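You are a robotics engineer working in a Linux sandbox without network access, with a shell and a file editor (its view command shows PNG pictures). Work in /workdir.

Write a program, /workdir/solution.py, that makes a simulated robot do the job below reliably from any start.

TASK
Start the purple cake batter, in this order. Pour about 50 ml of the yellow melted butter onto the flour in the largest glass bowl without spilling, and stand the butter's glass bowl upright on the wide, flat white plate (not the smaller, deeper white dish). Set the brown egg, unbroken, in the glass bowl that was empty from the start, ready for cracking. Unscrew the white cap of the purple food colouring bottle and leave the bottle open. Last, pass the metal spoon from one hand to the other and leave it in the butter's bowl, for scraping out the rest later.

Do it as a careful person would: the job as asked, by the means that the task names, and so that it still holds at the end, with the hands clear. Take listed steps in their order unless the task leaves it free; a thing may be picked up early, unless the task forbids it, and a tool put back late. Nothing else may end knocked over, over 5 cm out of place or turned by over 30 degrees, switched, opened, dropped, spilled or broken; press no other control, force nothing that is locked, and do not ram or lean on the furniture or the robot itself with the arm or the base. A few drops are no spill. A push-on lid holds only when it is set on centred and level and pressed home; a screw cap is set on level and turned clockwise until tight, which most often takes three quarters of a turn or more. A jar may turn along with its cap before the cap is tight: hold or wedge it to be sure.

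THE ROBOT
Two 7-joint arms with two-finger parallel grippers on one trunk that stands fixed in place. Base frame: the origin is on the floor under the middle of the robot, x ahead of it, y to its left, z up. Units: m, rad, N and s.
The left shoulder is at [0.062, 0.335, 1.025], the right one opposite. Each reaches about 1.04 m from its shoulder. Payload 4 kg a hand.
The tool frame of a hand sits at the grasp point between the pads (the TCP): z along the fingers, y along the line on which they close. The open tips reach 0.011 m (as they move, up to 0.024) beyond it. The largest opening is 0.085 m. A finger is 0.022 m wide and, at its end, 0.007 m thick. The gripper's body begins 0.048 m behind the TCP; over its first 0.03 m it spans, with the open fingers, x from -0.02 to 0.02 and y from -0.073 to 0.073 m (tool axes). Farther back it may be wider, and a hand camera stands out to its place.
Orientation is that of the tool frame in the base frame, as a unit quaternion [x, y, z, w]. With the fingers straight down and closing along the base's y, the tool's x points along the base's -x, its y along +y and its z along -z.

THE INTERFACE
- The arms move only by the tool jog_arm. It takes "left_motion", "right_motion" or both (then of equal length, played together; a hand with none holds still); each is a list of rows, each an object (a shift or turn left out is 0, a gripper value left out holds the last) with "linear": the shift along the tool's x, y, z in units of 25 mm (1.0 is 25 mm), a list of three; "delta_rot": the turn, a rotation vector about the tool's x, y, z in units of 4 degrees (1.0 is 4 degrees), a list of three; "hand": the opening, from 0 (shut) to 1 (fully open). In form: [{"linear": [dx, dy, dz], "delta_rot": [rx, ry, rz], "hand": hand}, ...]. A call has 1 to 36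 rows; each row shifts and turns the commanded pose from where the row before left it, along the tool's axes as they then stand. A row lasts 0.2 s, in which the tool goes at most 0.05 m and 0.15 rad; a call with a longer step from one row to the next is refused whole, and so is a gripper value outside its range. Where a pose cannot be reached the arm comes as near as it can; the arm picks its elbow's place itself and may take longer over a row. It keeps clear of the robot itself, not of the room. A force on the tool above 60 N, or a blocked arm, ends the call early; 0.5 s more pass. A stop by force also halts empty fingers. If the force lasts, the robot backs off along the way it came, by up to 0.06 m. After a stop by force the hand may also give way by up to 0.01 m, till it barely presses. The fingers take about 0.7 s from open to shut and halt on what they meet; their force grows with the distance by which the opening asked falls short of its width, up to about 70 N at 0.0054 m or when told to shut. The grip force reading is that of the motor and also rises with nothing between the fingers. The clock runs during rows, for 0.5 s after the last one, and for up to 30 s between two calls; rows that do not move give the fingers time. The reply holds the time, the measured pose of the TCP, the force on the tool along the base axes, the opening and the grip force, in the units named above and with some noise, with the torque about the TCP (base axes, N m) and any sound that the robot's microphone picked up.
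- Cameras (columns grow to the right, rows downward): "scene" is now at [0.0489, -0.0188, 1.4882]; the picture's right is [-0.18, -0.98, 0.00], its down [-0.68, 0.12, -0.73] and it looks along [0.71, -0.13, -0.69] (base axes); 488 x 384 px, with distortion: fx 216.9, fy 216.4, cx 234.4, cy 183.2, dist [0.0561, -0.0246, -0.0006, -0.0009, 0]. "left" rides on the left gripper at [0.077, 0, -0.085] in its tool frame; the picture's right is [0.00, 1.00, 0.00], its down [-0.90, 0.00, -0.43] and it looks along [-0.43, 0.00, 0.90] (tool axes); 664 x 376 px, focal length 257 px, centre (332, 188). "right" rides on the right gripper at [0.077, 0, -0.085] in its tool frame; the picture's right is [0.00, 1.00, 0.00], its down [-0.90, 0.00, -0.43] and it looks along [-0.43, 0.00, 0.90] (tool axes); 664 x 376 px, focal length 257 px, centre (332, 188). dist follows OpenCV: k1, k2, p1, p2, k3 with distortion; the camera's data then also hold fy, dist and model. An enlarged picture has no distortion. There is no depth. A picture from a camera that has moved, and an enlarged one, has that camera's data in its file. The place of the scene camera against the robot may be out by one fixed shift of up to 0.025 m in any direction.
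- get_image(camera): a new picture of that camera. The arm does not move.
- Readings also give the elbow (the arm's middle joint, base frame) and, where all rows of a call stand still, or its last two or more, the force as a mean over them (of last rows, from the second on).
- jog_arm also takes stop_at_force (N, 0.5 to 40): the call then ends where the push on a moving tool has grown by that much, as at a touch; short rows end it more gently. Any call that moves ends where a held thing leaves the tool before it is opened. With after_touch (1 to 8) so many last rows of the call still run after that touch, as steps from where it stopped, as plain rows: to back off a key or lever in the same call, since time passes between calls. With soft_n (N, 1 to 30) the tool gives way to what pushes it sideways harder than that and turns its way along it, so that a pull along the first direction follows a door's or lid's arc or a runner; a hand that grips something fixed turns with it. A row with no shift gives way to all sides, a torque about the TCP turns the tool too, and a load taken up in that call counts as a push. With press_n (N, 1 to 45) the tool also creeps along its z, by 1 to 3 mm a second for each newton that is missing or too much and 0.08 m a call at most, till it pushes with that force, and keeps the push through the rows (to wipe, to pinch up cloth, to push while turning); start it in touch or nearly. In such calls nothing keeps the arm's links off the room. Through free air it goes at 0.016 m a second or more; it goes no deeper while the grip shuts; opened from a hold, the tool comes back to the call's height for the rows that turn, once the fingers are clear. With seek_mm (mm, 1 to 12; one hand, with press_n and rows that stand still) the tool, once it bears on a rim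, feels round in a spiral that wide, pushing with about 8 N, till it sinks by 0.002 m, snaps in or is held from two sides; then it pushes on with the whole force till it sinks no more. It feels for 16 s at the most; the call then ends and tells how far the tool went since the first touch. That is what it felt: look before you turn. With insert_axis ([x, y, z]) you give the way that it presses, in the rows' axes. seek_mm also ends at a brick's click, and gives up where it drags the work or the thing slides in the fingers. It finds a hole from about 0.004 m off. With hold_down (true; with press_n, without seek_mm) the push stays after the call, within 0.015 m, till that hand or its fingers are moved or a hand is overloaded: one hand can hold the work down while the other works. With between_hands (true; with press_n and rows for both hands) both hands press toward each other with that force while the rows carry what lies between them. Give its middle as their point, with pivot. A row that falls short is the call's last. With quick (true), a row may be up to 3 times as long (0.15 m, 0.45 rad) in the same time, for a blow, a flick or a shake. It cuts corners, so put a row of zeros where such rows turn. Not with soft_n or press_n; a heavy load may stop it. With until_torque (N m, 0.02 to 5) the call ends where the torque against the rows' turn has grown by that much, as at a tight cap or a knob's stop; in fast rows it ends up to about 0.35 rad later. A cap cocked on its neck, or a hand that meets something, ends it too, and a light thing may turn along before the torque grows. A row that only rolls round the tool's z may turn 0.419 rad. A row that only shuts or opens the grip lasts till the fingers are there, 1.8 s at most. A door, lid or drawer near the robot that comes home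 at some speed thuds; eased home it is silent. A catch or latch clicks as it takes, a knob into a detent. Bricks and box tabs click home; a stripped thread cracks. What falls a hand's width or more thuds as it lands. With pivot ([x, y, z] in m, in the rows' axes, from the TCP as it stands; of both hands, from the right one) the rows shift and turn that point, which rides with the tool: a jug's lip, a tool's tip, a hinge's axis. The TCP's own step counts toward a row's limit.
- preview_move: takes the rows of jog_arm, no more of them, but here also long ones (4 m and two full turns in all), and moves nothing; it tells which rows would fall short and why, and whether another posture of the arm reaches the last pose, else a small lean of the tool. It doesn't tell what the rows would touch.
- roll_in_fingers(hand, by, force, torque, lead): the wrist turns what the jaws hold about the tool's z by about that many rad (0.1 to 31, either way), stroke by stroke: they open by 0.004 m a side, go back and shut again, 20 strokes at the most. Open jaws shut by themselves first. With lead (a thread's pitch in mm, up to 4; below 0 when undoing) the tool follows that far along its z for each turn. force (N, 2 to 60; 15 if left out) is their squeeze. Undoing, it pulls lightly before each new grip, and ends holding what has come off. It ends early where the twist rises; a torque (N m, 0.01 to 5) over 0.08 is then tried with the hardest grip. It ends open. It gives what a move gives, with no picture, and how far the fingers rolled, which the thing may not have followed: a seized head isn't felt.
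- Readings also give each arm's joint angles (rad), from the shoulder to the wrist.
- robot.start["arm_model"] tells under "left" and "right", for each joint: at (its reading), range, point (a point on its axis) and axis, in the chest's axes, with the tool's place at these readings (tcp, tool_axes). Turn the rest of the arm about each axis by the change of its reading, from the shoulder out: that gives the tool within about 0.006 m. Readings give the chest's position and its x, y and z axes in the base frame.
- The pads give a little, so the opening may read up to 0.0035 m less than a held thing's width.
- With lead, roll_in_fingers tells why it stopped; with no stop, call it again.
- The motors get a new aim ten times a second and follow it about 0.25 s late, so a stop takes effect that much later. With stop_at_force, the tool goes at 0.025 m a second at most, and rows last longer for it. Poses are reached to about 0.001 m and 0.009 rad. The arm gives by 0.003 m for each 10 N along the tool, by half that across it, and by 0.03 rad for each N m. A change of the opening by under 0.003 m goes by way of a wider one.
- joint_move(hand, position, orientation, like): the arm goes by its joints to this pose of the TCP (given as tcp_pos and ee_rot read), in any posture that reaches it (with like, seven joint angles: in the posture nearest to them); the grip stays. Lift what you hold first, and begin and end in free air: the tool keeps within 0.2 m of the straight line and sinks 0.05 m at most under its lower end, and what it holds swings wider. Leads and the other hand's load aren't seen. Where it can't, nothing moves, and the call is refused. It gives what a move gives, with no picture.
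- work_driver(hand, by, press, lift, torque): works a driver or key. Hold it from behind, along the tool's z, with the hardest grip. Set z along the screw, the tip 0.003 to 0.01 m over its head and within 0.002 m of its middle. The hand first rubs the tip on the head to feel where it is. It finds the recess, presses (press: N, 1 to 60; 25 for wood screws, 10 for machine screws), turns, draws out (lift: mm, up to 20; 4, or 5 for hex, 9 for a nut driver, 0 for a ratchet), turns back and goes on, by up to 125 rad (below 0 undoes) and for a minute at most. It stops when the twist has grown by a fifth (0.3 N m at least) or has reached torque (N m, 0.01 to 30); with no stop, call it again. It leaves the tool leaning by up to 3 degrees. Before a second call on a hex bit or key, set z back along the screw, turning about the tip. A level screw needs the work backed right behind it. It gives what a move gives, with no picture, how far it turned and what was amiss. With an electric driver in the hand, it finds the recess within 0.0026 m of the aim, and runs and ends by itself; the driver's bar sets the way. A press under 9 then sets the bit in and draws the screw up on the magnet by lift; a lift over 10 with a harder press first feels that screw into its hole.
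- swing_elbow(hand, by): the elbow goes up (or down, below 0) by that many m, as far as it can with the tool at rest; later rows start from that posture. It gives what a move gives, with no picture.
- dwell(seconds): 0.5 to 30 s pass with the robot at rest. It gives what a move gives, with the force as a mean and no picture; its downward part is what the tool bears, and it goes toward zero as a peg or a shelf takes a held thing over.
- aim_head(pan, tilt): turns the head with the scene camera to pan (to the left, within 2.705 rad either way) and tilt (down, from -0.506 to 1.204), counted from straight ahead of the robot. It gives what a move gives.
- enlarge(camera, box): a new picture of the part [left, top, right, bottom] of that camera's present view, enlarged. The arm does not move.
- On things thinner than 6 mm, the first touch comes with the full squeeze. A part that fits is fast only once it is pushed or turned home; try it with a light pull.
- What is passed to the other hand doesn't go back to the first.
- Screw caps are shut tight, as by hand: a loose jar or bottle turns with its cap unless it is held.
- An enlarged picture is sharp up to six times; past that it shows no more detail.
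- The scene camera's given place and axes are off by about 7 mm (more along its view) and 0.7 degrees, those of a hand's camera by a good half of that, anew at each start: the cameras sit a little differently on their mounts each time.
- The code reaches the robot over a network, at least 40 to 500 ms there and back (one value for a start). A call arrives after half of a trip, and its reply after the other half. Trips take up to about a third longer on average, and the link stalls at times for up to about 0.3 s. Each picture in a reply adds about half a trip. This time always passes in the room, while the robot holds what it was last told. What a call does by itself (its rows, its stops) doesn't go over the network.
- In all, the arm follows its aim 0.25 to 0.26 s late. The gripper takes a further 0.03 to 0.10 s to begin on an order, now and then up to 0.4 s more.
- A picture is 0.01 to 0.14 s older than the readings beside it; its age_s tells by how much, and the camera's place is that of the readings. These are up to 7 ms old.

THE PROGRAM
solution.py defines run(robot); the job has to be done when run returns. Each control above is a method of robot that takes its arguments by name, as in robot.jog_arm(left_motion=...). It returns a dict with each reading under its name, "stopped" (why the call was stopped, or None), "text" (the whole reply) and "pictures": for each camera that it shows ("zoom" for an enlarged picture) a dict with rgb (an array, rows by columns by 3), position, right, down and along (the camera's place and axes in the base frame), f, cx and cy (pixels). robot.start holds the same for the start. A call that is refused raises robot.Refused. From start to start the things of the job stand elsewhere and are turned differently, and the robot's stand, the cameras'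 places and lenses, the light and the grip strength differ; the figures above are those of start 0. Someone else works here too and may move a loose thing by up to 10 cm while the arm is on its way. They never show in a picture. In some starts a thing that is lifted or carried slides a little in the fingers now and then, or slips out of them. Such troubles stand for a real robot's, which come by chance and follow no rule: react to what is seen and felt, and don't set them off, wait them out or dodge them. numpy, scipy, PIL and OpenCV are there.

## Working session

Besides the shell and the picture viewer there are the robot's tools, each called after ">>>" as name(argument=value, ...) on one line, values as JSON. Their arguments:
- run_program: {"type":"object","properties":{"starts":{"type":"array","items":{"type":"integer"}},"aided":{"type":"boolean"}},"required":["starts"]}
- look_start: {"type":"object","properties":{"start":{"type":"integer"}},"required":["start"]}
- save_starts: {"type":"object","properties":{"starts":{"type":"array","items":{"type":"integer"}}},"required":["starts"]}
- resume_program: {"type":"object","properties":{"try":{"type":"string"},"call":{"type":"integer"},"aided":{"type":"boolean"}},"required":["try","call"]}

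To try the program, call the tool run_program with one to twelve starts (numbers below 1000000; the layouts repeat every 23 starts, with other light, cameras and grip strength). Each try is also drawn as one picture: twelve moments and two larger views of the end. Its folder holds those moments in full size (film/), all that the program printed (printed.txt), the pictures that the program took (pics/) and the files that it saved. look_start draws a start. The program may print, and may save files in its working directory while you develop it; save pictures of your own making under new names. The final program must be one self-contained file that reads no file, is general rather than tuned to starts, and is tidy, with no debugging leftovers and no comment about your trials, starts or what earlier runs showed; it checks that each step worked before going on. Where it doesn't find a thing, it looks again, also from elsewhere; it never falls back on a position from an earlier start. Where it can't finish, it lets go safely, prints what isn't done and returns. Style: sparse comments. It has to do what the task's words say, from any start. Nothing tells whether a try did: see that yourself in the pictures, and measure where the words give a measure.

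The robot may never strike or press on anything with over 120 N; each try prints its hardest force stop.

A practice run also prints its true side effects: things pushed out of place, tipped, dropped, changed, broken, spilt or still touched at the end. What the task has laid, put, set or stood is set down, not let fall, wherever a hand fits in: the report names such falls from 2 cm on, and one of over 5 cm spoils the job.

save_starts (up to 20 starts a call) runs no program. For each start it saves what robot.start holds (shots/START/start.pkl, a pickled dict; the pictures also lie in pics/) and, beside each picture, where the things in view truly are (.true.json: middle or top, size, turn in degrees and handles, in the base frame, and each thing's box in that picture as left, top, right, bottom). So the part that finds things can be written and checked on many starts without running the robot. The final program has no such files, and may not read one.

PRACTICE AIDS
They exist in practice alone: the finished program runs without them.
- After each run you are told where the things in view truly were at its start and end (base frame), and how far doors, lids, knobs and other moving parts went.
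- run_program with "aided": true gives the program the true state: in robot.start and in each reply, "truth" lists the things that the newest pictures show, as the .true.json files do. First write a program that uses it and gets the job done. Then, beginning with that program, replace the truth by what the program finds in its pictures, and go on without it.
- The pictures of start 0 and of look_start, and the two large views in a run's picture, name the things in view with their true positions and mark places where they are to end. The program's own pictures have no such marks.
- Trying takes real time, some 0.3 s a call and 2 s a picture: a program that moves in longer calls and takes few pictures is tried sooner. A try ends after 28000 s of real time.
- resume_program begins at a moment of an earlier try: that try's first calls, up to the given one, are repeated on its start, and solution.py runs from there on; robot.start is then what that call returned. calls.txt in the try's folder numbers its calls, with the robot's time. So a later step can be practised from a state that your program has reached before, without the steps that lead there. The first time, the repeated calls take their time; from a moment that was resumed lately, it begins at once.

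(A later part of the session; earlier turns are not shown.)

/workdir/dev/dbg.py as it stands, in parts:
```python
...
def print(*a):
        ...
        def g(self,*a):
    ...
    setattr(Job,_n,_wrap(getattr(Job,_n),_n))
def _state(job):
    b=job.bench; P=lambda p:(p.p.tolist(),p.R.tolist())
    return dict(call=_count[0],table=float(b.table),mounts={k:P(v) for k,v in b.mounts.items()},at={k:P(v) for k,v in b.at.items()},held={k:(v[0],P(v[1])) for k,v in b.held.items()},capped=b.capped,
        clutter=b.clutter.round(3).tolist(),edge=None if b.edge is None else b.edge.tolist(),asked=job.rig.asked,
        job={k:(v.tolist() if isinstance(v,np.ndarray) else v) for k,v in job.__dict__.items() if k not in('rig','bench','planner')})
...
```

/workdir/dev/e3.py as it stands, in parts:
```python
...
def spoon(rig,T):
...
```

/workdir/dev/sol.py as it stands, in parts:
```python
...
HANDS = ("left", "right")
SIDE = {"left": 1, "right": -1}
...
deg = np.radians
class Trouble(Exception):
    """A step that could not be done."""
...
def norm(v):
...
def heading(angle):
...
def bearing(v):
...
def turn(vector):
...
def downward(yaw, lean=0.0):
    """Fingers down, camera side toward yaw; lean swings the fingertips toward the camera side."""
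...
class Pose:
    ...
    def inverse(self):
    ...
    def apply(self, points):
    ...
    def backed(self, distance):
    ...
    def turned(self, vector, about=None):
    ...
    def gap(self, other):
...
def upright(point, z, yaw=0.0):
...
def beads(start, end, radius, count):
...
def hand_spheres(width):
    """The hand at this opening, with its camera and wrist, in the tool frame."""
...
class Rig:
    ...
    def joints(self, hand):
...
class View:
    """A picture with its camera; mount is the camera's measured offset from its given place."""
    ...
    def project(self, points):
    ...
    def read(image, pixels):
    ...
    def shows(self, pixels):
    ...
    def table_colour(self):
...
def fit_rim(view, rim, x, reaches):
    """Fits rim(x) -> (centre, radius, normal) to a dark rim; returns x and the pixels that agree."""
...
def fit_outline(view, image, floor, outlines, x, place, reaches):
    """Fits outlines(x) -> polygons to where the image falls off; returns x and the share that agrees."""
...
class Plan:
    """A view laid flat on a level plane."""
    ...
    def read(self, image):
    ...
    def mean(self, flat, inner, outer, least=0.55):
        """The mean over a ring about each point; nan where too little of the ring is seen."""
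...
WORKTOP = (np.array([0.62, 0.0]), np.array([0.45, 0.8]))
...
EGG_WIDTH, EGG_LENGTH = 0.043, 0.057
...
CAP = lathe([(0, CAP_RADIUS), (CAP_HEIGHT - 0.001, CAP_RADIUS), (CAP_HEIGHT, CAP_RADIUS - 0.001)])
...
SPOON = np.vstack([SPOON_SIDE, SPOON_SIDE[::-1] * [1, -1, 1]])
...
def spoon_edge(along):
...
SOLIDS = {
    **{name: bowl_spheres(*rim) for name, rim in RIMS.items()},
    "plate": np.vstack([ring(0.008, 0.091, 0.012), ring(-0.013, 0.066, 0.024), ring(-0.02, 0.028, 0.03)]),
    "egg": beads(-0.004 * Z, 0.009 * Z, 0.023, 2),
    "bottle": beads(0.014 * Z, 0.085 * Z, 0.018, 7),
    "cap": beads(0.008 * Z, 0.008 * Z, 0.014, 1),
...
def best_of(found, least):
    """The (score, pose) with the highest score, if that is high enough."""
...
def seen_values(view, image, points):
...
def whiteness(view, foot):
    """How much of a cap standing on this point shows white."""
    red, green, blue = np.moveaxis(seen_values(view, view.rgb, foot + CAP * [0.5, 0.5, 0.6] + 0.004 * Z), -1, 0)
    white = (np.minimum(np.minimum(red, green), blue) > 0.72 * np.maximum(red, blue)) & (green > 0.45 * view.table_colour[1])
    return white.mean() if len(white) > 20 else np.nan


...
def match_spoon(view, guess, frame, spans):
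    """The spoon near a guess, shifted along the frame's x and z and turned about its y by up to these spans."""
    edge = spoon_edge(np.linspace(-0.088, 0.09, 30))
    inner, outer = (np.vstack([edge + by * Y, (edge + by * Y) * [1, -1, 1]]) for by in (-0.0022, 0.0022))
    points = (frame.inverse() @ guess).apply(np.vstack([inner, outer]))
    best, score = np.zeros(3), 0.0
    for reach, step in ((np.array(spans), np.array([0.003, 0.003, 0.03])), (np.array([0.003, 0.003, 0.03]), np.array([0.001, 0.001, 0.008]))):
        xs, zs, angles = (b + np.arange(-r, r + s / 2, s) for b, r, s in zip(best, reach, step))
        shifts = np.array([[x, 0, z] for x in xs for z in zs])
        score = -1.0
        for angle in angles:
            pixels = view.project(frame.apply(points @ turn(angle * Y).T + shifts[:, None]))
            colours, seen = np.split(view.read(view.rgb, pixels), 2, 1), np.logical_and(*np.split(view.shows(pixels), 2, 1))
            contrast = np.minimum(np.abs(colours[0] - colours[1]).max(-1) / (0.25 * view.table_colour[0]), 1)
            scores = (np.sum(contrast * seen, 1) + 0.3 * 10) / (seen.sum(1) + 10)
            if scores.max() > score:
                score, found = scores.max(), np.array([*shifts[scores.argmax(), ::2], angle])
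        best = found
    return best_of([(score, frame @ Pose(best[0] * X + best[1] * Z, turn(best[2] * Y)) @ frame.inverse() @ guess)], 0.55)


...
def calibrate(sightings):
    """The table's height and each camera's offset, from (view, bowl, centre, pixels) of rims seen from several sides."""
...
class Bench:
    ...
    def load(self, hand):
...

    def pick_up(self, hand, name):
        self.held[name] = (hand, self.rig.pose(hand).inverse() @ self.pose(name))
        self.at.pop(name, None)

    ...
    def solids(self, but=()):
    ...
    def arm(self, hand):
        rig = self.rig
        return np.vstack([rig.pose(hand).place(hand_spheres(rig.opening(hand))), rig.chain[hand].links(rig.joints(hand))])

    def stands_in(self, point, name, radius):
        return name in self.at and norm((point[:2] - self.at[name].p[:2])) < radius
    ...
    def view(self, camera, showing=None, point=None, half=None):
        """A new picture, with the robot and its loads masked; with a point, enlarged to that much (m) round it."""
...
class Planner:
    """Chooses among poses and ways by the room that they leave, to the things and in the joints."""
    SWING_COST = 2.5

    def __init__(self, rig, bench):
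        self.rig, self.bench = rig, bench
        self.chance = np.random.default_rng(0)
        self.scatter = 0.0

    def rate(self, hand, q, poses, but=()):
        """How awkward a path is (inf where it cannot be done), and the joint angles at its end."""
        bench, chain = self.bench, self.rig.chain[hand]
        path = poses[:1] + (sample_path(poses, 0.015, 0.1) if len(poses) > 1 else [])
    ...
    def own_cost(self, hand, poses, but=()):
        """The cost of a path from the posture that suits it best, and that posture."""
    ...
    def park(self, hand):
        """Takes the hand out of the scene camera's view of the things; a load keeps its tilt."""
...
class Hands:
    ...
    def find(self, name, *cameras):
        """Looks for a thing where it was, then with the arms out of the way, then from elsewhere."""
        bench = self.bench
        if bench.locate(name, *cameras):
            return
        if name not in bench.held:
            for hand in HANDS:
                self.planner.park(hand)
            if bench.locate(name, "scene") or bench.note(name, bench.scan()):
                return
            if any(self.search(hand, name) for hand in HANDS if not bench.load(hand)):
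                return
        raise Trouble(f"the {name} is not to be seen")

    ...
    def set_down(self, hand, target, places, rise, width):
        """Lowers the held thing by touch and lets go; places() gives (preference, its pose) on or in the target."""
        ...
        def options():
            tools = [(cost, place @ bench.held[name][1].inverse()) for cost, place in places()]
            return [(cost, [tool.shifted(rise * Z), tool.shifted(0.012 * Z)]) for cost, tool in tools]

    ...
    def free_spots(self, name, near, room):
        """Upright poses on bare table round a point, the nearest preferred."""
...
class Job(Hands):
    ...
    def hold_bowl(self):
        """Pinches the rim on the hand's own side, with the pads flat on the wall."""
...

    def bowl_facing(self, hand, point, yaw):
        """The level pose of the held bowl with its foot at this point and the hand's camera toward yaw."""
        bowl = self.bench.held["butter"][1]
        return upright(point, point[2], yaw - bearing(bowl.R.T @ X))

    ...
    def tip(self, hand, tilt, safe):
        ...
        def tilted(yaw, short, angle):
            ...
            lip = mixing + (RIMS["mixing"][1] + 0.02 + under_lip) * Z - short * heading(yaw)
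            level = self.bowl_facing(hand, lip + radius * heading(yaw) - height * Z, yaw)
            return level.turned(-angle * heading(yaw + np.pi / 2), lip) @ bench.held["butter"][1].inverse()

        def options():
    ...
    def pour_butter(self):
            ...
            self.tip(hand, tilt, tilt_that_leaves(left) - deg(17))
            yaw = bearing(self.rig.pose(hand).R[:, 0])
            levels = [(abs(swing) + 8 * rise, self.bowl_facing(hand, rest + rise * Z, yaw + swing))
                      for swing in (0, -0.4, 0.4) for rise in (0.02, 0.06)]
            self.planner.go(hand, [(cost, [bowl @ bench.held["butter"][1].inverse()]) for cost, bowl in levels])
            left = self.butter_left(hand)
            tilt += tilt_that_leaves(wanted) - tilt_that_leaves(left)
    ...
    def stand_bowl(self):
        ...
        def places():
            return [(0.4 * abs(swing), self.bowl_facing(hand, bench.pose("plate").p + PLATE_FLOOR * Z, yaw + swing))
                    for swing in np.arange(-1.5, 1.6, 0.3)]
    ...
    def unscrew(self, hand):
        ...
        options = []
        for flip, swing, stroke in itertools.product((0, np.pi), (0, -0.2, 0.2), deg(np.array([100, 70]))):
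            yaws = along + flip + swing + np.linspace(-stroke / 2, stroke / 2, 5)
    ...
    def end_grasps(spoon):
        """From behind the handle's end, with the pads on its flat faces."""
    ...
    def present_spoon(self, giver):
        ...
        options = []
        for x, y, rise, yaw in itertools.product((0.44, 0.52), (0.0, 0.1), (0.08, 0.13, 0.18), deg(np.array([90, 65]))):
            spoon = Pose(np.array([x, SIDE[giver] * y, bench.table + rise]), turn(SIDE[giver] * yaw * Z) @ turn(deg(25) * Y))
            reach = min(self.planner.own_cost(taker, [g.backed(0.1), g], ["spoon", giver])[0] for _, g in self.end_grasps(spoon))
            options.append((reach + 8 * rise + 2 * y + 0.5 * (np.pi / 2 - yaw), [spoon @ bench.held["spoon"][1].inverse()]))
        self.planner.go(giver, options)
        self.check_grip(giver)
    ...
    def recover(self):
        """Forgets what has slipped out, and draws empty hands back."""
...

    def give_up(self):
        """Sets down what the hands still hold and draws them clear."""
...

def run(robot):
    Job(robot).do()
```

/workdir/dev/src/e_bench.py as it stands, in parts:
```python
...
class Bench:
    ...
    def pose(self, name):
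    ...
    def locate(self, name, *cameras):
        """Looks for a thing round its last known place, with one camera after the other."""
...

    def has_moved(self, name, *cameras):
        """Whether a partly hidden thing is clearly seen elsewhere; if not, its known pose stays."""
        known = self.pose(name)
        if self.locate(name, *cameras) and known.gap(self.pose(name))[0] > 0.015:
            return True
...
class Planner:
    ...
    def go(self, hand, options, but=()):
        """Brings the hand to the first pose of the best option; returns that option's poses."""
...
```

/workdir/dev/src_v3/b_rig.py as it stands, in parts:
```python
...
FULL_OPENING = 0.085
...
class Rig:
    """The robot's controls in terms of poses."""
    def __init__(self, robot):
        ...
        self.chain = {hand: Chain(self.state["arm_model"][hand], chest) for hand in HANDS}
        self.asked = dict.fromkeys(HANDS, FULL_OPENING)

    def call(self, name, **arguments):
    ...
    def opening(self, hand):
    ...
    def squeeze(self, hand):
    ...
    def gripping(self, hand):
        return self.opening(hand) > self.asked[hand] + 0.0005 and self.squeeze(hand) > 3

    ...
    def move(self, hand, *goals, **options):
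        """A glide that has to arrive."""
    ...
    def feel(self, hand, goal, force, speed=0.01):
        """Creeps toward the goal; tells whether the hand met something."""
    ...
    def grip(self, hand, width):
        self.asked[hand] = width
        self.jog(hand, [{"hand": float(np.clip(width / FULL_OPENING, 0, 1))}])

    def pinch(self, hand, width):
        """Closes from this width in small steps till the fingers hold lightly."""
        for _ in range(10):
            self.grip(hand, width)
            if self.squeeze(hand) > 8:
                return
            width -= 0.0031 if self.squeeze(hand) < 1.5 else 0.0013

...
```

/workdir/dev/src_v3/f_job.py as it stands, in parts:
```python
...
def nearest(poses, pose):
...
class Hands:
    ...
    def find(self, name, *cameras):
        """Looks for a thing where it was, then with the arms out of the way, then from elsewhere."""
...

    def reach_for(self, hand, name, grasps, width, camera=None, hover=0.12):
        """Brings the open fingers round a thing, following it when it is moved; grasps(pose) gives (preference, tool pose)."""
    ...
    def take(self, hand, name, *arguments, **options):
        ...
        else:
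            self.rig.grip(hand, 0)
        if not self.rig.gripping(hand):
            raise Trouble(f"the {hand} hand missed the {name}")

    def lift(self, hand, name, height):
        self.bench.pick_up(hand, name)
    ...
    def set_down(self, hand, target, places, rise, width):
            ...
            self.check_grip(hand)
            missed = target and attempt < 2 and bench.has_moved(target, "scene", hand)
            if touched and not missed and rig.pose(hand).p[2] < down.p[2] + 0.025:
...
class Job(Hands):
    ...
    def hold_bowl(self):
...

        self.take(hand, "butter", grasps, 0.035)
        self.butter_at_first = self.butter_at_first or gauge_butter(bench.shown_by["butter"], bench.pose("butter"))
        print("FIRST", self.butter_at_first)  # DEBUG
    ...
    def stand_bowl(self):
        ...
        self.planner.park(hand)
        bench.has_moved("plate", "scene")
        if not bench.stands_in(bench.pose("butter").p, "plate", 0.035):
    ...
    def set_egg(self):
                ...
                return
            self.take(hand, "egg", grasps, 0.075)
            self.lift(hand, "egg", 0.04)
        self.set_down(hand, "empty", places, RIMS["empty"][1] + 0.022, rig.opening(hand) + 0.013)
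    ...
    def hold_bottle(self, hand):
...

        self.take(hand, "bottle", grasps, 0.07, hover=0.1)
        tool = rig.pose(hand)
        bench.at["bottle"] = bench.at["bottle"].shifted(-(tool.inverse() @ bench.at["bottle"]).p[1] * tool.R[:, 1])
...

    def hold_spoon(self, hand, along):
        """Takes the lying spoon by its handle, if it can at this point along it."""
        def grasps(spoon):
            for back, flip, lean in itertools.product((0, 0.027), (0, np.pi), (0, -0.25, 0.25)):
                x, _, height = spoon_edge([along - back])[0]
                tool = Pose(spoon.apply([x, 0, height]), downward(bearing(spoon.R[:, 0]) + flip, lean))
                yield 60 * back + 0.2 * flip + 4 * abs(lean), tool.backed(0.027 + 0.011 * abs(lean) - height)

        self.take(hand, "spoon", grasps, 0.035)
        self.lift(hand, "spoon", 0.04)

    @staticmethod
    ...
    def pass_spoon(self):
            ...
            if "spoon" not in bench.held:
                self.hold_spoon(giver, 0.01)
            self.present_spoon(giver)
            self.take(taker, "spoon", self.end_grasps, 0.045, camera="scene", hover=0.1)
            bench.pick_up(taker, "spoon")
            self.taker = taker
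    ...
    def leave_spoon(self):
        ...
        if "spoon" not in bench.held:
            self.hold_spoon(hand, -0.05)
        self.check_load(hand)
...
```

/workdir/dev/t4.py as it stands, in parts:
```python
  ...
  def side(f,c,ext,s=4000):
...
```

```bash
cd /workdir/dev; python3 - <<'E'
def sub(f,a,b):
    s=open(f).read(); assert s.count(a)==1,(f,a,s.count(a)); open(f,'w').write(s.replace(a,b))
f='src/f_job.py'
s=open(f).read()
i=s.index('    def reach_for('); j=s.index('    def lift(')
s=s[:i]+'''    def home_in(self, hand, name, grasps, grasp, camera, hover):
        """Corrects the approach in two looks; returns the grasp, or None where the thing is gone from it."""
        for distance in (hover, 0.06):
            seen = self.bench.locate(name, camera, "scene")
            planned, grasp = grasp, nearest([g for _, g in grasps(self.bench.pose(name))], grasp)
            shift, twist = planned.gap(grasp)
            print("TAKE", name, distance, seen, round(shift, 4), round(twist, 3))  # DEBUG
            if not seen or shift > 0.025 or twist > 0.3:
                return None
            self.rig.move(hand, grasp.backed(distance), grasp.backed(0.06), speed=0.1)
        return grasp

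    def reach_for(self, hand, name, grasps, width, camera=None, hover=0.12):
        """Brings the open fingers round a thing, wherever it is moved; grasps(pose) gives (preference, tool pose)."""
        rig, bench = self.rig, self.bench
        camera = camera or hand
        blocked, doubted = [], []
        rig.grip(hand, width)
        for attempt in range(5):
            self.find(name, *((camera, "scene") if attempt else ("scene", camera)))
            options = [(cost + 2 * sum(norm(grasp.p - p) < 0.012 for p in blocked), [grasp.backed(hover), grasp])
                       for cost, grasp in grasps(bench.pose(name))]
            start, grasp = self.planner.go(hand, options, [name])
            grasp = self.home_in(hand, name, grasps, grasp, camera, hover)
            place = bench.pose(name).p
            if grasp and rig.feel(hand, grasp, 4, speed=0.025):
                blocked.append(grasp.p)
            elif grasp:
                # The fingers now hide much of the thing, so one doubt about each place is enough.
                if any(norm(place - p) < 0.004 for p in doubted) or not bench.has_moved(name, 0.007, camera, "scene"):
                    return
                print("DOUBT", name, place, bench.pose(name).p)  # DEBUG
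                doubted.append(place)
            tool = rig.pose(hand)
            rig.move(hand, tool.backed(max(0, (tool.p - start.p) @ start.R[:, 2])), speed=0.1)
        raise Trouble(f"the {name} could not be reached")

    def close_on(self, hand, name, width=0.0):
        self.rig.pinch(hand, width)
        if not self.rig.gripping(hand):
            raise Trouble(f"the {hand} hand missed the {name}")

'''+s[j:]
open(f,'w').write(s)
sub(f,'''        self.take(hand, "butter", grasps, 0.035)
''','''        self.reach_for(hand, "butter", grasps, 0.035)
        self.close_on(hand, "butter")
''')
sub(f,'''            self.take(hand, "egg", grasps, 0.075)
''','''            self.reach_for(hand, "egg", grasps, 0.075)
            # An egg on its end topples at a touch from one side, so both fingers meet it in one move.
            stands = bench.pose("egg").R[2, 2] > 0.5
            self.close_on(hand, "egg", EGG_WIDTH - 0.004 if stands else EGG_LENGTH - 0.002)
''')
sub(f,'''        self.take(hand, "bottle", grasps, 0.07, hover=0.1)
''','''        self.reach_for(hand, "bottle", grasps, 0.07, hover=0.1)
        self.close_on(hand, "bottle")
''')
sub(f,'''            rig.grip(hand, 0)
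            if not rig.gripping(hand):
                raise Trouble("the fingers missed the cap")
''','''            self.close_on(hand, "cap")
''')
sub(f,'''    def hold_spoon(self, hand, along):
        """Takes the lying spoon by its handle, if it can at this point along it."""
        def grasps(spoon):
            for back, flip, lean in itertools.product((0, 0.027), (0, np.pi), (0, -0.25, 0.25)):
                x, _, height = spoon_edge([along - back])[0]
                tool = Pose(spoon.apply([x, 0, height]), downward(bearing(spoon.R[:, 0]) + flip, lean))
                yield 60 * back + 0.2 * flip + 4 * abs(lean), tool.backed(0.027 + 0.011 * abs(lean) - height)

        self.take(hand, "spoon", grasps, 0.035)
''','''    def hold_spoon(self, hand, along):
        """Takes the lying spoon by its handle at one of these points along it, the first if it can."""
        def grasps(spoon):
            for (x, _, height), flip, lean in itertools.product(spoon_edge(along), (0, np.pi), (0, -0.25, 0.25)):
                tool = Pose(spoon.apply([x, 0, height]), downward(bearing(spoon.R[:, 0]) + flip, lean))
                cost = 60 * abs(x - along[0]) + 0.2 * flip + 4 * abs(lean)
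                yield cost, tool.backed(0.027 + 0.011 * abs(lean) - height)

        self.reach_for(hand, "spoon", grasps, 0.035)
        self.close_on(hand, "spoon")
''')
sub(f,'self.hold_spoon(giver, 0.01)','self.hold_spoon(giver, (0.01, -0.017))')
sub(f,'self.hold_spoon(hand, -0.05)','self.hold_spoon(hand, (-0.05, -0.025))')
sub(f,'''            self.take(taker, "spoon", self.end_grasps, 0.045, camera="scene", hover=0.1)
''','''            self.reach_for(taker, "spoon", self.end_grasps, 0.045, camera="scene", hover=0.1)
            self.close_on(taker, "spoon")
''')
sub(f,'bench.has_moved(target, "scene", hand)','bench.has_moved(target, 0.015, "scene", hand)')
sub(f,'bench.has_moved("plate", "scene")','bench.has_moved("plate", 0.015, "scene")')
f='src/e_bench.py'
sub(f,'''    def has_moved(self, name, *cameras):
        """Whether a partly hidden thing is clearly seen elsewhere; if not, its known pose stays."""
        known = self.pose(name)
        if self.locate(name, *cameras) and known.gap(self.pose(name))[0] > 0.015:''','''    def has_moved(self, name, distance, *cameras):
        """Whether a partly hidden thing is seen that far from its known pose; if not, that pose stays."""
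        known = self.pose(name)
        if self.locate(name, *cameras) and known.gap(self.pose(name))[0] > distance:''')
f='src/b_rig.py'
sub(f,"        self.asked = dict.fromkeys(HANDS, FULL_OPENING)\n","")
sub(f,"self.opening(hand) > self.asked[hand] + 0.0005 and","self.opening(hand) > 0.0005 and")
sub(f,"        self.asked[hand] = width\n","")
sub(f,'''        """Closes from this width in small steps till the fingers hold lightly."""
        for _ in range(10):
            self.grip(hand, width)
            if self.squeeze(hand) > 8:
                return
''','''        """Closes to this width, and on in small steps till the fingers hold lightly."""
        for _ in range(10):
            self.grip(hand, width)
            if self.squeeze(hand) > 8 or width <= 0:
                return
''')
sub('dbg.py',",asked=job.rig.asked,",",")
s=open('dbg.py').read()
s=s.replace("def _state(job):","""_grip=Rig.grip
def _grip2(self,hand,width):
    self.__dict__.setdefault('asked',{})[hand]=width; _grip(self,hand,width)
Rig.grip=_grip2
def _state(job):""")
open('dbg.py','w').write(s)
E
grep -h "grip\]" ../runs/012*/log.txt | sed -E 's/.*open=([0-9.]+) gf=([0-9.]+).*/\1 \2/' | awk '$1<0.004' | sort -n | awk '{printf "%s/%s ",$1,$2}'; echo; grep -h "grip\]" ../runs/01[345]*/log.txt | sed -E 's/.*open=([-0-9.]+) gf=([0-9.]+).*/\1 \2/' | awk '$1<0.0015' | sort -n | awk '{printf "%s/%s ",$1,$2}'; echo;  python3 build.py e0.py; python3 mock.py 0 4:1 2:1| cut -c1-200; awk 'length>125{print FILENAME": "FNR": "length}' src/*.py
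```

```text
0.0033/60.9 0.0033/69.0 0.0034/51.0 0.0034/63.8 0.0035/66.6 0.0036/52.2 0.0037/64.1 0.0038/51.1 0.0038/58.2 0.0039/55.7 
0.0/42.8 0.0/42.8 0.0/43.4 0.0/43.8 0.0/44.2 0.0/45.8 0.0/47.9 0.0/47.9 0.0/48.6 0.0/49.4 0.0/49.6 0.0/50.2 0.0/50.3 0.0/53.3 0.0/53.7 0.0/54.5 0.0/57.6 0.0/60.7 0.0001/49.4 0.0001/49.5 0.0001/49.6 0.0001/51.2 0.0001/54.9 0.0002/43.9 
built 1846 lines
0 None sim 251 cpu 4 swings 2 near 0.135 ('left', 200) r0.11 r0.65 r0.3 r0.0 r0.05 l0.0 l0.06 l0.15 r0.56 l-1.34 l4.32 l0.06 r0.05 l0.0 l0.69 r0.0 l0.0 r0.19 r0.09 []
4 1 sim 260 cpu 5 swings 1 near 0.132 ('left', 98) r0.0 r0.46 r0.3 r0.0 r0.05 l0.0 l0.06 l0.09 l4.25 r-2.19 r4.26 r0.5 l0.06 l1.0 l1.04 r0.0 l0.11 r0.21 r0.05 []
2 1 sim 251 cpu 5 swings 2 near 0.160 ('right', 97) r0.0 r0.48 r0.29 r0.0 r0.05 l0.0 l0.06 l0.43 l0.46 r-3.05 r4.48 r0.5 l0.18 l0.63 l0.69 r0.0 l0.0 r0.19 r0.05 []
src/b_rig.py: 18: 138
src/d_things.py: 231: 142
src/e_bench.py: 232: 136
src/f_job.py: 88: 128
src/f_job.py: 275: 130
src/f_job.py: 512: 129
src/f_job.py: 539: 132
src/f_job.py: 578: 149
```

```bash
cd /workdir/dev; sed -i 's/self.opening(hand) > 0.0005 and/self.opening(hand) > 0.001 and/' src/b_rig.py; awk 'length>120 && !/# DEBUG$/{print FILENAME":"FNR":"$0}' src/*.py
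```

```text
src/b_rig.py:7:TRUNK = np.vstack([beads([0.02, -0.3, 0.93], [0.02, 0.3, 0.93], 0.11, 9), beads([-0.04, 0, 1.1], [-0.04, 0, 1.5], 0.13, 5)])
src/b_rig.py:18:    return np.vstack([side, side * [1, -1, 1, 1], middle, beads(-0.115 * Z, -0.155 * Z, 0.042, 3), beads(-0.19 * Z, -0.31 * Z, 0.047, 5)])
src/b_rig.py:39:        return Pose(np.array(self.state[hand + "_tcp_pos"]), Rotation.from_quat(self.state[hand + "_ee_rot"]).as_matrix())
src/d_things.py:94:        score = plan.mean(flat, radius - 0.0025, radius + 0.0025, 0.4) - plan.mean(flat, radius + 0.007, radius + 0.011, 0.3)
src/d_things.py:198:    white = (np.minimum(np.minimum(red, green), blue) > 0.72 * np.maximum(red, blue)) & (green > 0.45 * view.table_colour[1])
src/d_things.py:219:            x, support = fit_outline(view, view.plain, 0.1, lambda x: [view.project(upright(x, table, x[2]).apply(SPOON))],
src/d_things.py:231:    for reach, step in ((np.array(spans), np.array([0.003, 0.003, 0.03])), (np.array([0.003, 0.003, 0.03]), np.array([0.001, 0.001, 0.008]))):
src/d_things.py:237:            colours, seen = np.split(view.read(view.rgb, pixels), 2, 1), np.logical_and(*np.split(view.shows(pixels), 2, 1))
src/d_things.py:243:    return best_of([(score, frame @ Pose(best[0] * X + best[1] * Z, turn(best[2] * Y)) @ frame.inverse() @ guess)], 0.55)
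src/d_things.py:257:    fits = [fit_rim(view, rim, unmoved, reaches) for reaches in ((0.005, 0.003, 0.002), (0.02, 0.012, 0.006, 0.003, 0.002))]
src/d_things.py:302:    """The table's height and each camera's offset, from (view, bowl, centre, pixels) of rims seen from several sides."""
src/e_bench.py:49:        return np.vstack([rig.pose(hand).place(hand_spheres(rig.opening(hand))), rig.chain[hand].links(rig.joints(hand))])
src/e_bench.py:128:            known = View(view.picture, view.mount, view.name, np.vstack([view.spheres, *self.solids()]) + [0, 0, 0, 0.006])
src/e_bench.py:248:        pace = {None: {}, "butter": dict(speed=0.11, spin=0.4, ease=3)}.get(self.bench.load(hand), dict(speed=0.14, ease=2))
src/f_job.py:88:        bench.table, bench.mounts = calibrate([s for s in sightings if s[1] in still and norm((s[2] - after[s[1]])[:2]) < 0.08])
src/f_job.py:275:                level = self.bowl_facing(hand, bowl.p + 0.015 * attempt * Z, bearing(self.rig.pose(hand).R[:, 0]) + 0.2 * attempt)
src/f_job.py:511:            spoon = Pose(np.array([x, SIDE[giver] * y, bench.table + rise]), turn(SIDE[giver] * yaw * Z) @ turn(deg(25) * Y))
src/f_job.py:512:            reach = min(self.planner.own_cost(taker, [g.backed(0.1), g], ["spoon", giver])[0] for _, g in self.end_grasps(spoon))
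src/f_job.py:513:            options.append((reach + 8 * rise + 2 * y + 0.5 * (np.pi / 2 - yaw), [spoon @ bench.held["spoon"][1].inverse()]))
src/f_job.py:539:                yield 0.5 * abs(yaw + SIDE[hand] * deg(65)), Pose(bowl + 0.016 * heading(yaw) + 0.005 * Z - R @ [0.08, 0, 0.001], R)
src/f_job.py:578:                    pose = self.bowl_facing(hand, bench.pose(name).p, bearing(self.rig.pose(hand).R[:, 0])) if name == "butter" else bench.pose(name)
src/f_job.py:582:                    self.set_down(hand, None, lambda: [(cost, Pose(spot + depth * Z, pose.R)) for cost, spot in spots], 0.06,
```

```bash
cd /workdir/dev; python3 - <<'E'
def sub(f,a,b,n=1):
    s=open(f).read(); assert s.count(a)==n,(f,a,s.count(a)); open(f,'w').write(s.replace(a,b))
f='src/b_rig.py'
sub(f,"0.11, 9), beads([-0.04","0.11, 9),\n                   beads([-0.04")
sub(f,"    return np.vstack([side, side * [1, -1, 1, 1], middle, beads(-0.115 * Z, -0.155 * Z, 0.042, 3), beads(-0.19 * Z, -0.31 * Z, 0.047, 5)])",
"    wrist = np.vstack([beads(-0.115 * Z, -0.155 * Z, 0.042, 3), beads(-0.19 * Z, -0.31 * Z, 0.047, 5)])\n    return np.vstack([side, side * [1, -1, 1, 1], middle, wrist])")
sub(f,'''        return Pose(np.array(self.state[hand + "_tcp_pos"]), Rotation.from_quat(self.state[hand + "_ee_rot"]).as_matrix())
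''','''        rotation = Rotation.from_quat(self.state[hand + "_ee_rot"])
        return Pose(np.array(self.state[hand + "_tcp_pos"]), rotation.as_matrix())

    def yaw(self, hand):
        """The heading of the hand's camera side."""
        return bearing(self.pose(hand).R[:, 0])
''')
f='src/d_things.py'
sub(f,"        score = plan.mean(flat, radius - 0.0025, radius + 0.0025, 0.4) - plan.mean(flat, radius + 0.007, radius + 0.011, 0.3)\n",
"        on_rim = plan.mean(flat, radius - 0.0025, radius + 0.0025, 0.4)\n        score = on_rim - plan.mean(flat, radius + 0.007, radius + 0.011, 0.3)\n")
sub(f,'''    red, green, blue = np.moveaxis(seen_values(view, view.rgb, foot + CAP * [0.5, 0.5, 0.6] + 0.004 * Z), -1, 0)
    white = (np.minimum(np.minimum(red, green), blue) > 0.72 * np.maximum(red, blue)) & (green > 0.45 * view.table_colour[1])
''','''    colours = seen_values(view, view.rgb, foot + CAP * [0.5, 0.5, 0.6] + 0.004 * Z)
    white = (colours.min(1) > 0.72 * colours[:, ::2].max(1)) & (colours[:, 1] > 0.45 * view.table_colour[1])
''')
sub(f,"            x, support = fit_outline(view, view.plain, 0.1, lambda x: [view.project(upright(x, table, x[2]).apply(SPOON))],\n",
"            x, support = fit_outline(view, view.plain, 0.1,\n                                     lambda x: [view.project(upright(x, table, x[2]).apply(SPOON))],\n")
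sub(f,"""    best, score = np.zeros(3), 0.0
    for reach, step in ((np.array(spans), np.array([0.003, 0.003, 0.03])), (np.array([0.003, 0.003, 0.03]), np.array([0.001, 0.001, 0.008]))):
""","""    coarse, fine = (0.003, 0.003, 0.03), (0.001, 0.001, 0.008)
    best = np.zeros(3)
    for reach, step in ((spans, coarse), (coarse, fine)):
""")
sub(f,"""            colours, seen = np.split(view.read(view.rgb, pixels), 2, 1), np.logical_and(*np.split(view.shows(pixels), 2, 1))
            contrast = np.minimum(np.abs(colours[0] - colours[1]).max(-1) / (0.25 * view.table_colour[0]), 1)
""","""            inside, outside = np.split(view.read(view.rgb, pixels), 2, 1)
            seen = np.logical_and(*np.split(view.shows(pixels), 2, 1))
            contrast = np.minimum(np.abs(inside - outside).max(-1) / (0.25 * view.table_colour[0]), 1)
""")
sub(f,"""                score, found = scores.max(), np.array([*shifts[scores.argmax(), ::2], angle])
        best = found
    return best_of([(score, frame @ Pose(best[0] * X + best[1] * Z, turn(best[2] * Y)) @ frame.inverse() @ guess)], 0.55)
""","""                score, best = scores.max(), np.array([*shifts[scores.argmax(), ::2], angle])
    change = Pose(best[0] * X + best[1] * Z, turn(best[2] * Y))
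    return best_of([(score, frame @ change @ frame.inverse() @ guess)], 0.55)
""")
sub(f,"    fits = [fit_rim(view, rim, unmoved, reaches) for reaches in ((0.005, 0.003, 0.002), (0.02, 0.012, 0.006, 0.003, 0.002))]",
"    fits = [fit_rim(view, rim, unmoved, (*first, 0.003, 0.002)) for first in ([0.005], [0.02, 0.012, 0.006])]")
sub(f,"from (view, bowl, centre, pixels) of rims seen from several sides.","from (view, bowl, centre, pixels) of rims seen from all sides.")
f='src/e_bench.py'
sub(f,"""        rig = self.rig
        return np.vstack([rig.pose(hand).place(hand_spheres(rig.opening(hand))), rig.chain[hand].links(rig.joints(hand))])
""","""        rig = self.rig
        links = rig.chain[hand].links(rig.joints(hand))
        return np.vstack([rig.pose(hand).place(hand_spheres(rig.opening(hand))), links])
""")
sub(f,"""            known = View(view.picture, view.mount, view.name, np.vstack([view.spheres, *self.solids()]) + [0, 0, 0, 0.006])
            plan = Plan(known, self.table + 0.01, WORKTOP[0], (0.48, 0.8))
""","""            known = np.vstack([view.spheres, *self.solids()]) + [0, 0, 0, 0.006]
            plan = Plan(View(view.picture, view.mount, view.name, known), self.table + 0.01, WORKTOP[0], (0.48, 0.8))
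""")
sub(f,"""        pace = {None: {}, "butter": dict(speed=0.11, spin=0.4, ease=3)}.get(self.bench.load(hand), dict(speed=0.14, ease=2))
        rig.move(hand, *route, **pace)
""","""        rig.move(hand, *route, **self.PACES.get(self.bench.load(hand), dict(speed=0.14, ease=2)))
""")
sub(f,"    SWING_COST = 2.5\n",'    SWING_COST = 2.5\n    PACES = {None: {}, "butter": dict(speed=0.11, spin=0.4, ease=3)}\n')
sub(f,"    def pick_up(self, hand, name):",'''    def tool_for(self, name, pose):
        """The pose of the hand that brings its load to this pose."""
        return pose @ self.held[name][1].inverse()

    def pick_up(self, hand, name):''')
f='src/f_job.py'
sub(f,"""        bench.table, bench.mounts = calibrate([s for s in sightings if s[1] in still and norm((s[2] - after[s[1]])[:2]) < 0.08])
""","""        sightings = [s for s in sightings if s[1] in still and norm((s[2] - after[s[1]])[:2]) < 0.08]
        bench.table, bench.mounts = calibrate(sightings)
""")
sub(f,"""                level = self.bowl_facing(hand, bowl.p + 0.015 * attempt * Z, bearing(self.rig.pose(hand).R[:, 0]) + 0.2 * attempt)
                self.rig.move(hand, level @ bench.held["butter"][1].inverse(), speed=0.06, spin=0.3)
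""","""                level = self.bowl_facing(bowl.p + 0.015 * attempt * Z, self.rig.yaw(hand) + 0.2 * attempt)
                self.rig.move(hand, bench.tool_for("butter", level), speed=0.06, spin=0.3)
""")
sub(f,"def bowl_facing(self, hand, point, yaw):","def bowl_facing(self, point, yaw):")
sub(f,"""            level = self.bowl_facing(hand, lip + radius * heading(yaw) - height * Z, yaw)
            return level.turned(-angle * heading(yaw + np.pi / 2), lip) @ bench.held["butter"][1].inverse()
""","""            level = self.bowl_facing(lip + radius * heading(yaw) - height * Z, yaw)
            return bench.tool_for("butter", level.turned(-angle * heading(yaw + np.pi / 2), lip))
""")
sub(f,"""            yaw = bearing(self.rig.pose(hand).R[:, 0])
            levels = [(abs(swing) + 8 * rise, self.bowl_facing(hand, rest + rise * Z, yaw + swing))
                      for swing in (0, -0.4, 0.4) for rise in (0.02, 0.06)]
            self.planner.go(hand, [(cost, [bowl @ bench.held["butter"][1].inverse()]) for cost, bowl in levels])
""","""            levels = [(abs(swing) + 8 * rise, self.bowl_facing(rest + rise * Z, self.rig.yaw(hand) + swing))
                      for swing in (0, -0.4, 0.4) for rise in (0.02, 0.06)]
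            self.planner.go(hand, [(cost, [bench.tool_for("butter", bowl)]) for cost, bowl in levels])
""")
sub(f,"""        rig, bench = self.rig, self.bench
        hand = self.hold_bowl()
        yaw = bearing(rig.pose(hand).R[:, 0])
""","""        bench = self.bench
        hand = self.hold_bowl()
        yaw = self.rig.yaw(hand)
""")
sub(f,'self.bowl_facing(hand, bench.pose("plate")','self.bowl_facing(bench.pose("plate")')
sub(f,"tools = [(cost, place @ bench.held[name][1].inverse()) for cost, place in places()]","tools = [(cost, bench.tool_for(name, place)) for cost, place in places()]")
sub(f,"""        for x, y, rise, yaw in itertools.product((0.44, 0.52), (0.0, 0.1), (0.08, 0.13, 0.18), deg(np.array([90, 65]))):
            spoon = Pose(np.array([x, SIDE[giver] * y, bench.table + rise]), turn(SIDE[giver] * yaw * Z) @ turn(deg(25) * Y))
            reach = min(self.planner.own_cost(taker, [g.backed(0.1), g], ["spoon", giver])[0] for _, g in self.end_grasps(spoon))
            options.append((reach + 8 * rise + 2 * y + 0.5 * (np.pi / 2 - yaw), [spoon @ bench.held["spoon"][1].inverse()]))
""","""        for x, y, rise, yaw in itertools.product((0.44, 0.52), (0.0, 0.1), (0.08, 0.13, 0.18), deg([90, 65])):
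            R = turn(SIDE[giver] * yaw * Z) @ turn(deg(25) * Y)
            spoon = Pose(np.array([x, SIDE[giver] * y, bench.table + rise]), R)
            reach = min(self.planner.own_cost(taker, [grasp.backed(0.1), grasp], ["spoon", giver])[0]
                        for _, grasp in self.end_grasps(spoon))
            options.append((reach + 8 * rise + 2 * y + 0.5 * (np.pi / 2 - yaw), [bench.tool_for("spoon", spoon)]))
""")
sub(f,"deg(np.array([100, 70]))","deg([100, 70])")
sub(f,"""                yield 0.5 * abs(yaw + SIDE[hand] * deg(65)), Pose(bowl + 0.016 * heading(yaw) + 0.005 * Z - R @ [0.08, 0, 0.001], R)
""","""                tip = bowl + 0.016 * heading(yaw) + 0.005 * Z
                yield 0.5 * abs(yaw + SIDE[hand] * deg(65)), Pose(tip - R @ [0.08, 0, 0.001], R)
""")
s=open(f).read()
i=s.index('    def give_up('); j=s.index('def run(robot)')
s=s[:i]+'''    def put_aside(self, hand):
        bench, name = self.bench, self.bench.load(hand)
        pose = bench.pose(name)
        if name == "butter":
            pose = self.bowl_facing(pose.p, self.rig.yaw(hand))
        solid = pose.place(SOLIDS[name])
        depth = pose.p[2] - np.min(solid[:, 2] - solid[:, 3])
        places = [(cost, Pose(spot + depth * Z, pose.R)) for cost, spot in self.free_spots(name, pose.p, 0.07)]
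        self.set_down(hand, None, lambda: places, 0.06, self.rig.opening(hand) + 0.025)

    def give_up(self):
        """Sets down what the hands still hold and draws them clear."""
        for hand in HANDS:
            try:
                self.recover()
                if self.bench.load(hand):
                    self.put_aside(hand)
                self.planner.park(hand)
            except (Trouble, ValueError) as trouble:
                print(f"The {hand} hand could not be cleared: {trouble}")

    def attempt(self, title, step):
        """Tries a step a few times, each time with other choices; tells whether it worked."""
        for count in range(4):
            self.planner.scatter = 0.7 * count
            try:
                if count:
                    self.recover()
                step()
                return True
            except (Trouble, ValueError) as trouble:
                print(f"Trying to {title}: {trouble}")
        return False

    def do(self):
        steps = [("find the things", self.survey),
                 ("pour the butter", self.pour_butter),
                 ("stand its bowl on the plate", self.stand_bowl),
                 ("set the egg in the empty bowl", self.set_egg),
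                 ("open the bottle", self.open_bottle),
                 ("pass the spoon", self.pass_spoon),
                 ("leave the spoon in the butter's bowl", self.leave_spoon)]
        for done, (title, step) in enumerate(steps):
            if not self.attempt(title, step):
                self.give_up()
                print("Not done:", "; ".join(title for title, _ in steps[done:]))
                return
        print("All done.")


'''+s[j:]
open(f,'w').write(s)
E
python3 build.py e0.py; awk 'length>120 && !/# DEBUG$/{print FILENAME":"FNR":"$0}' src/*.py; python3 -m pyflakes sol.py; python3 mock.py 0 4:1 | cut -c1-200; grep -n "held\[" src/f_job.py
```

```text
built 1877 lines
0 None sim 251 cpu 5 swings 2 near 0.135 ('left', 200) r0.11 r0.65 r0.3 r0.0 r0.05 l0.0 l0.06 l0.15 r0.56 l-1.34 l4.32 l0.06 r0.05 l0.0 l0.69 r0.0 l0.0 r0.19 r0.09 []
4 1 sim 260 cpu 5 swings 1 near 0.132 ('left', 98) r0.0 r0.46 r0.3 r0.0 r0.05 l0.0 l0.06 l0.09 l4.25 r-2.19 r4.26 r0.5 l0.06 l1.0 l1.04 r0.0 l0.11 r0.21 r0.05 []
244:            return bench.held["butter"][0]
267:        bowl = self.bench.held["butter"][1]
437:                bench.held["cap"] = (hand, arc[-1].inverse() @ upright(cap, cap[2]))
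459:            self.lay_cap(bench.held["cap"][0])
python3.13: No module named pyflakes
```

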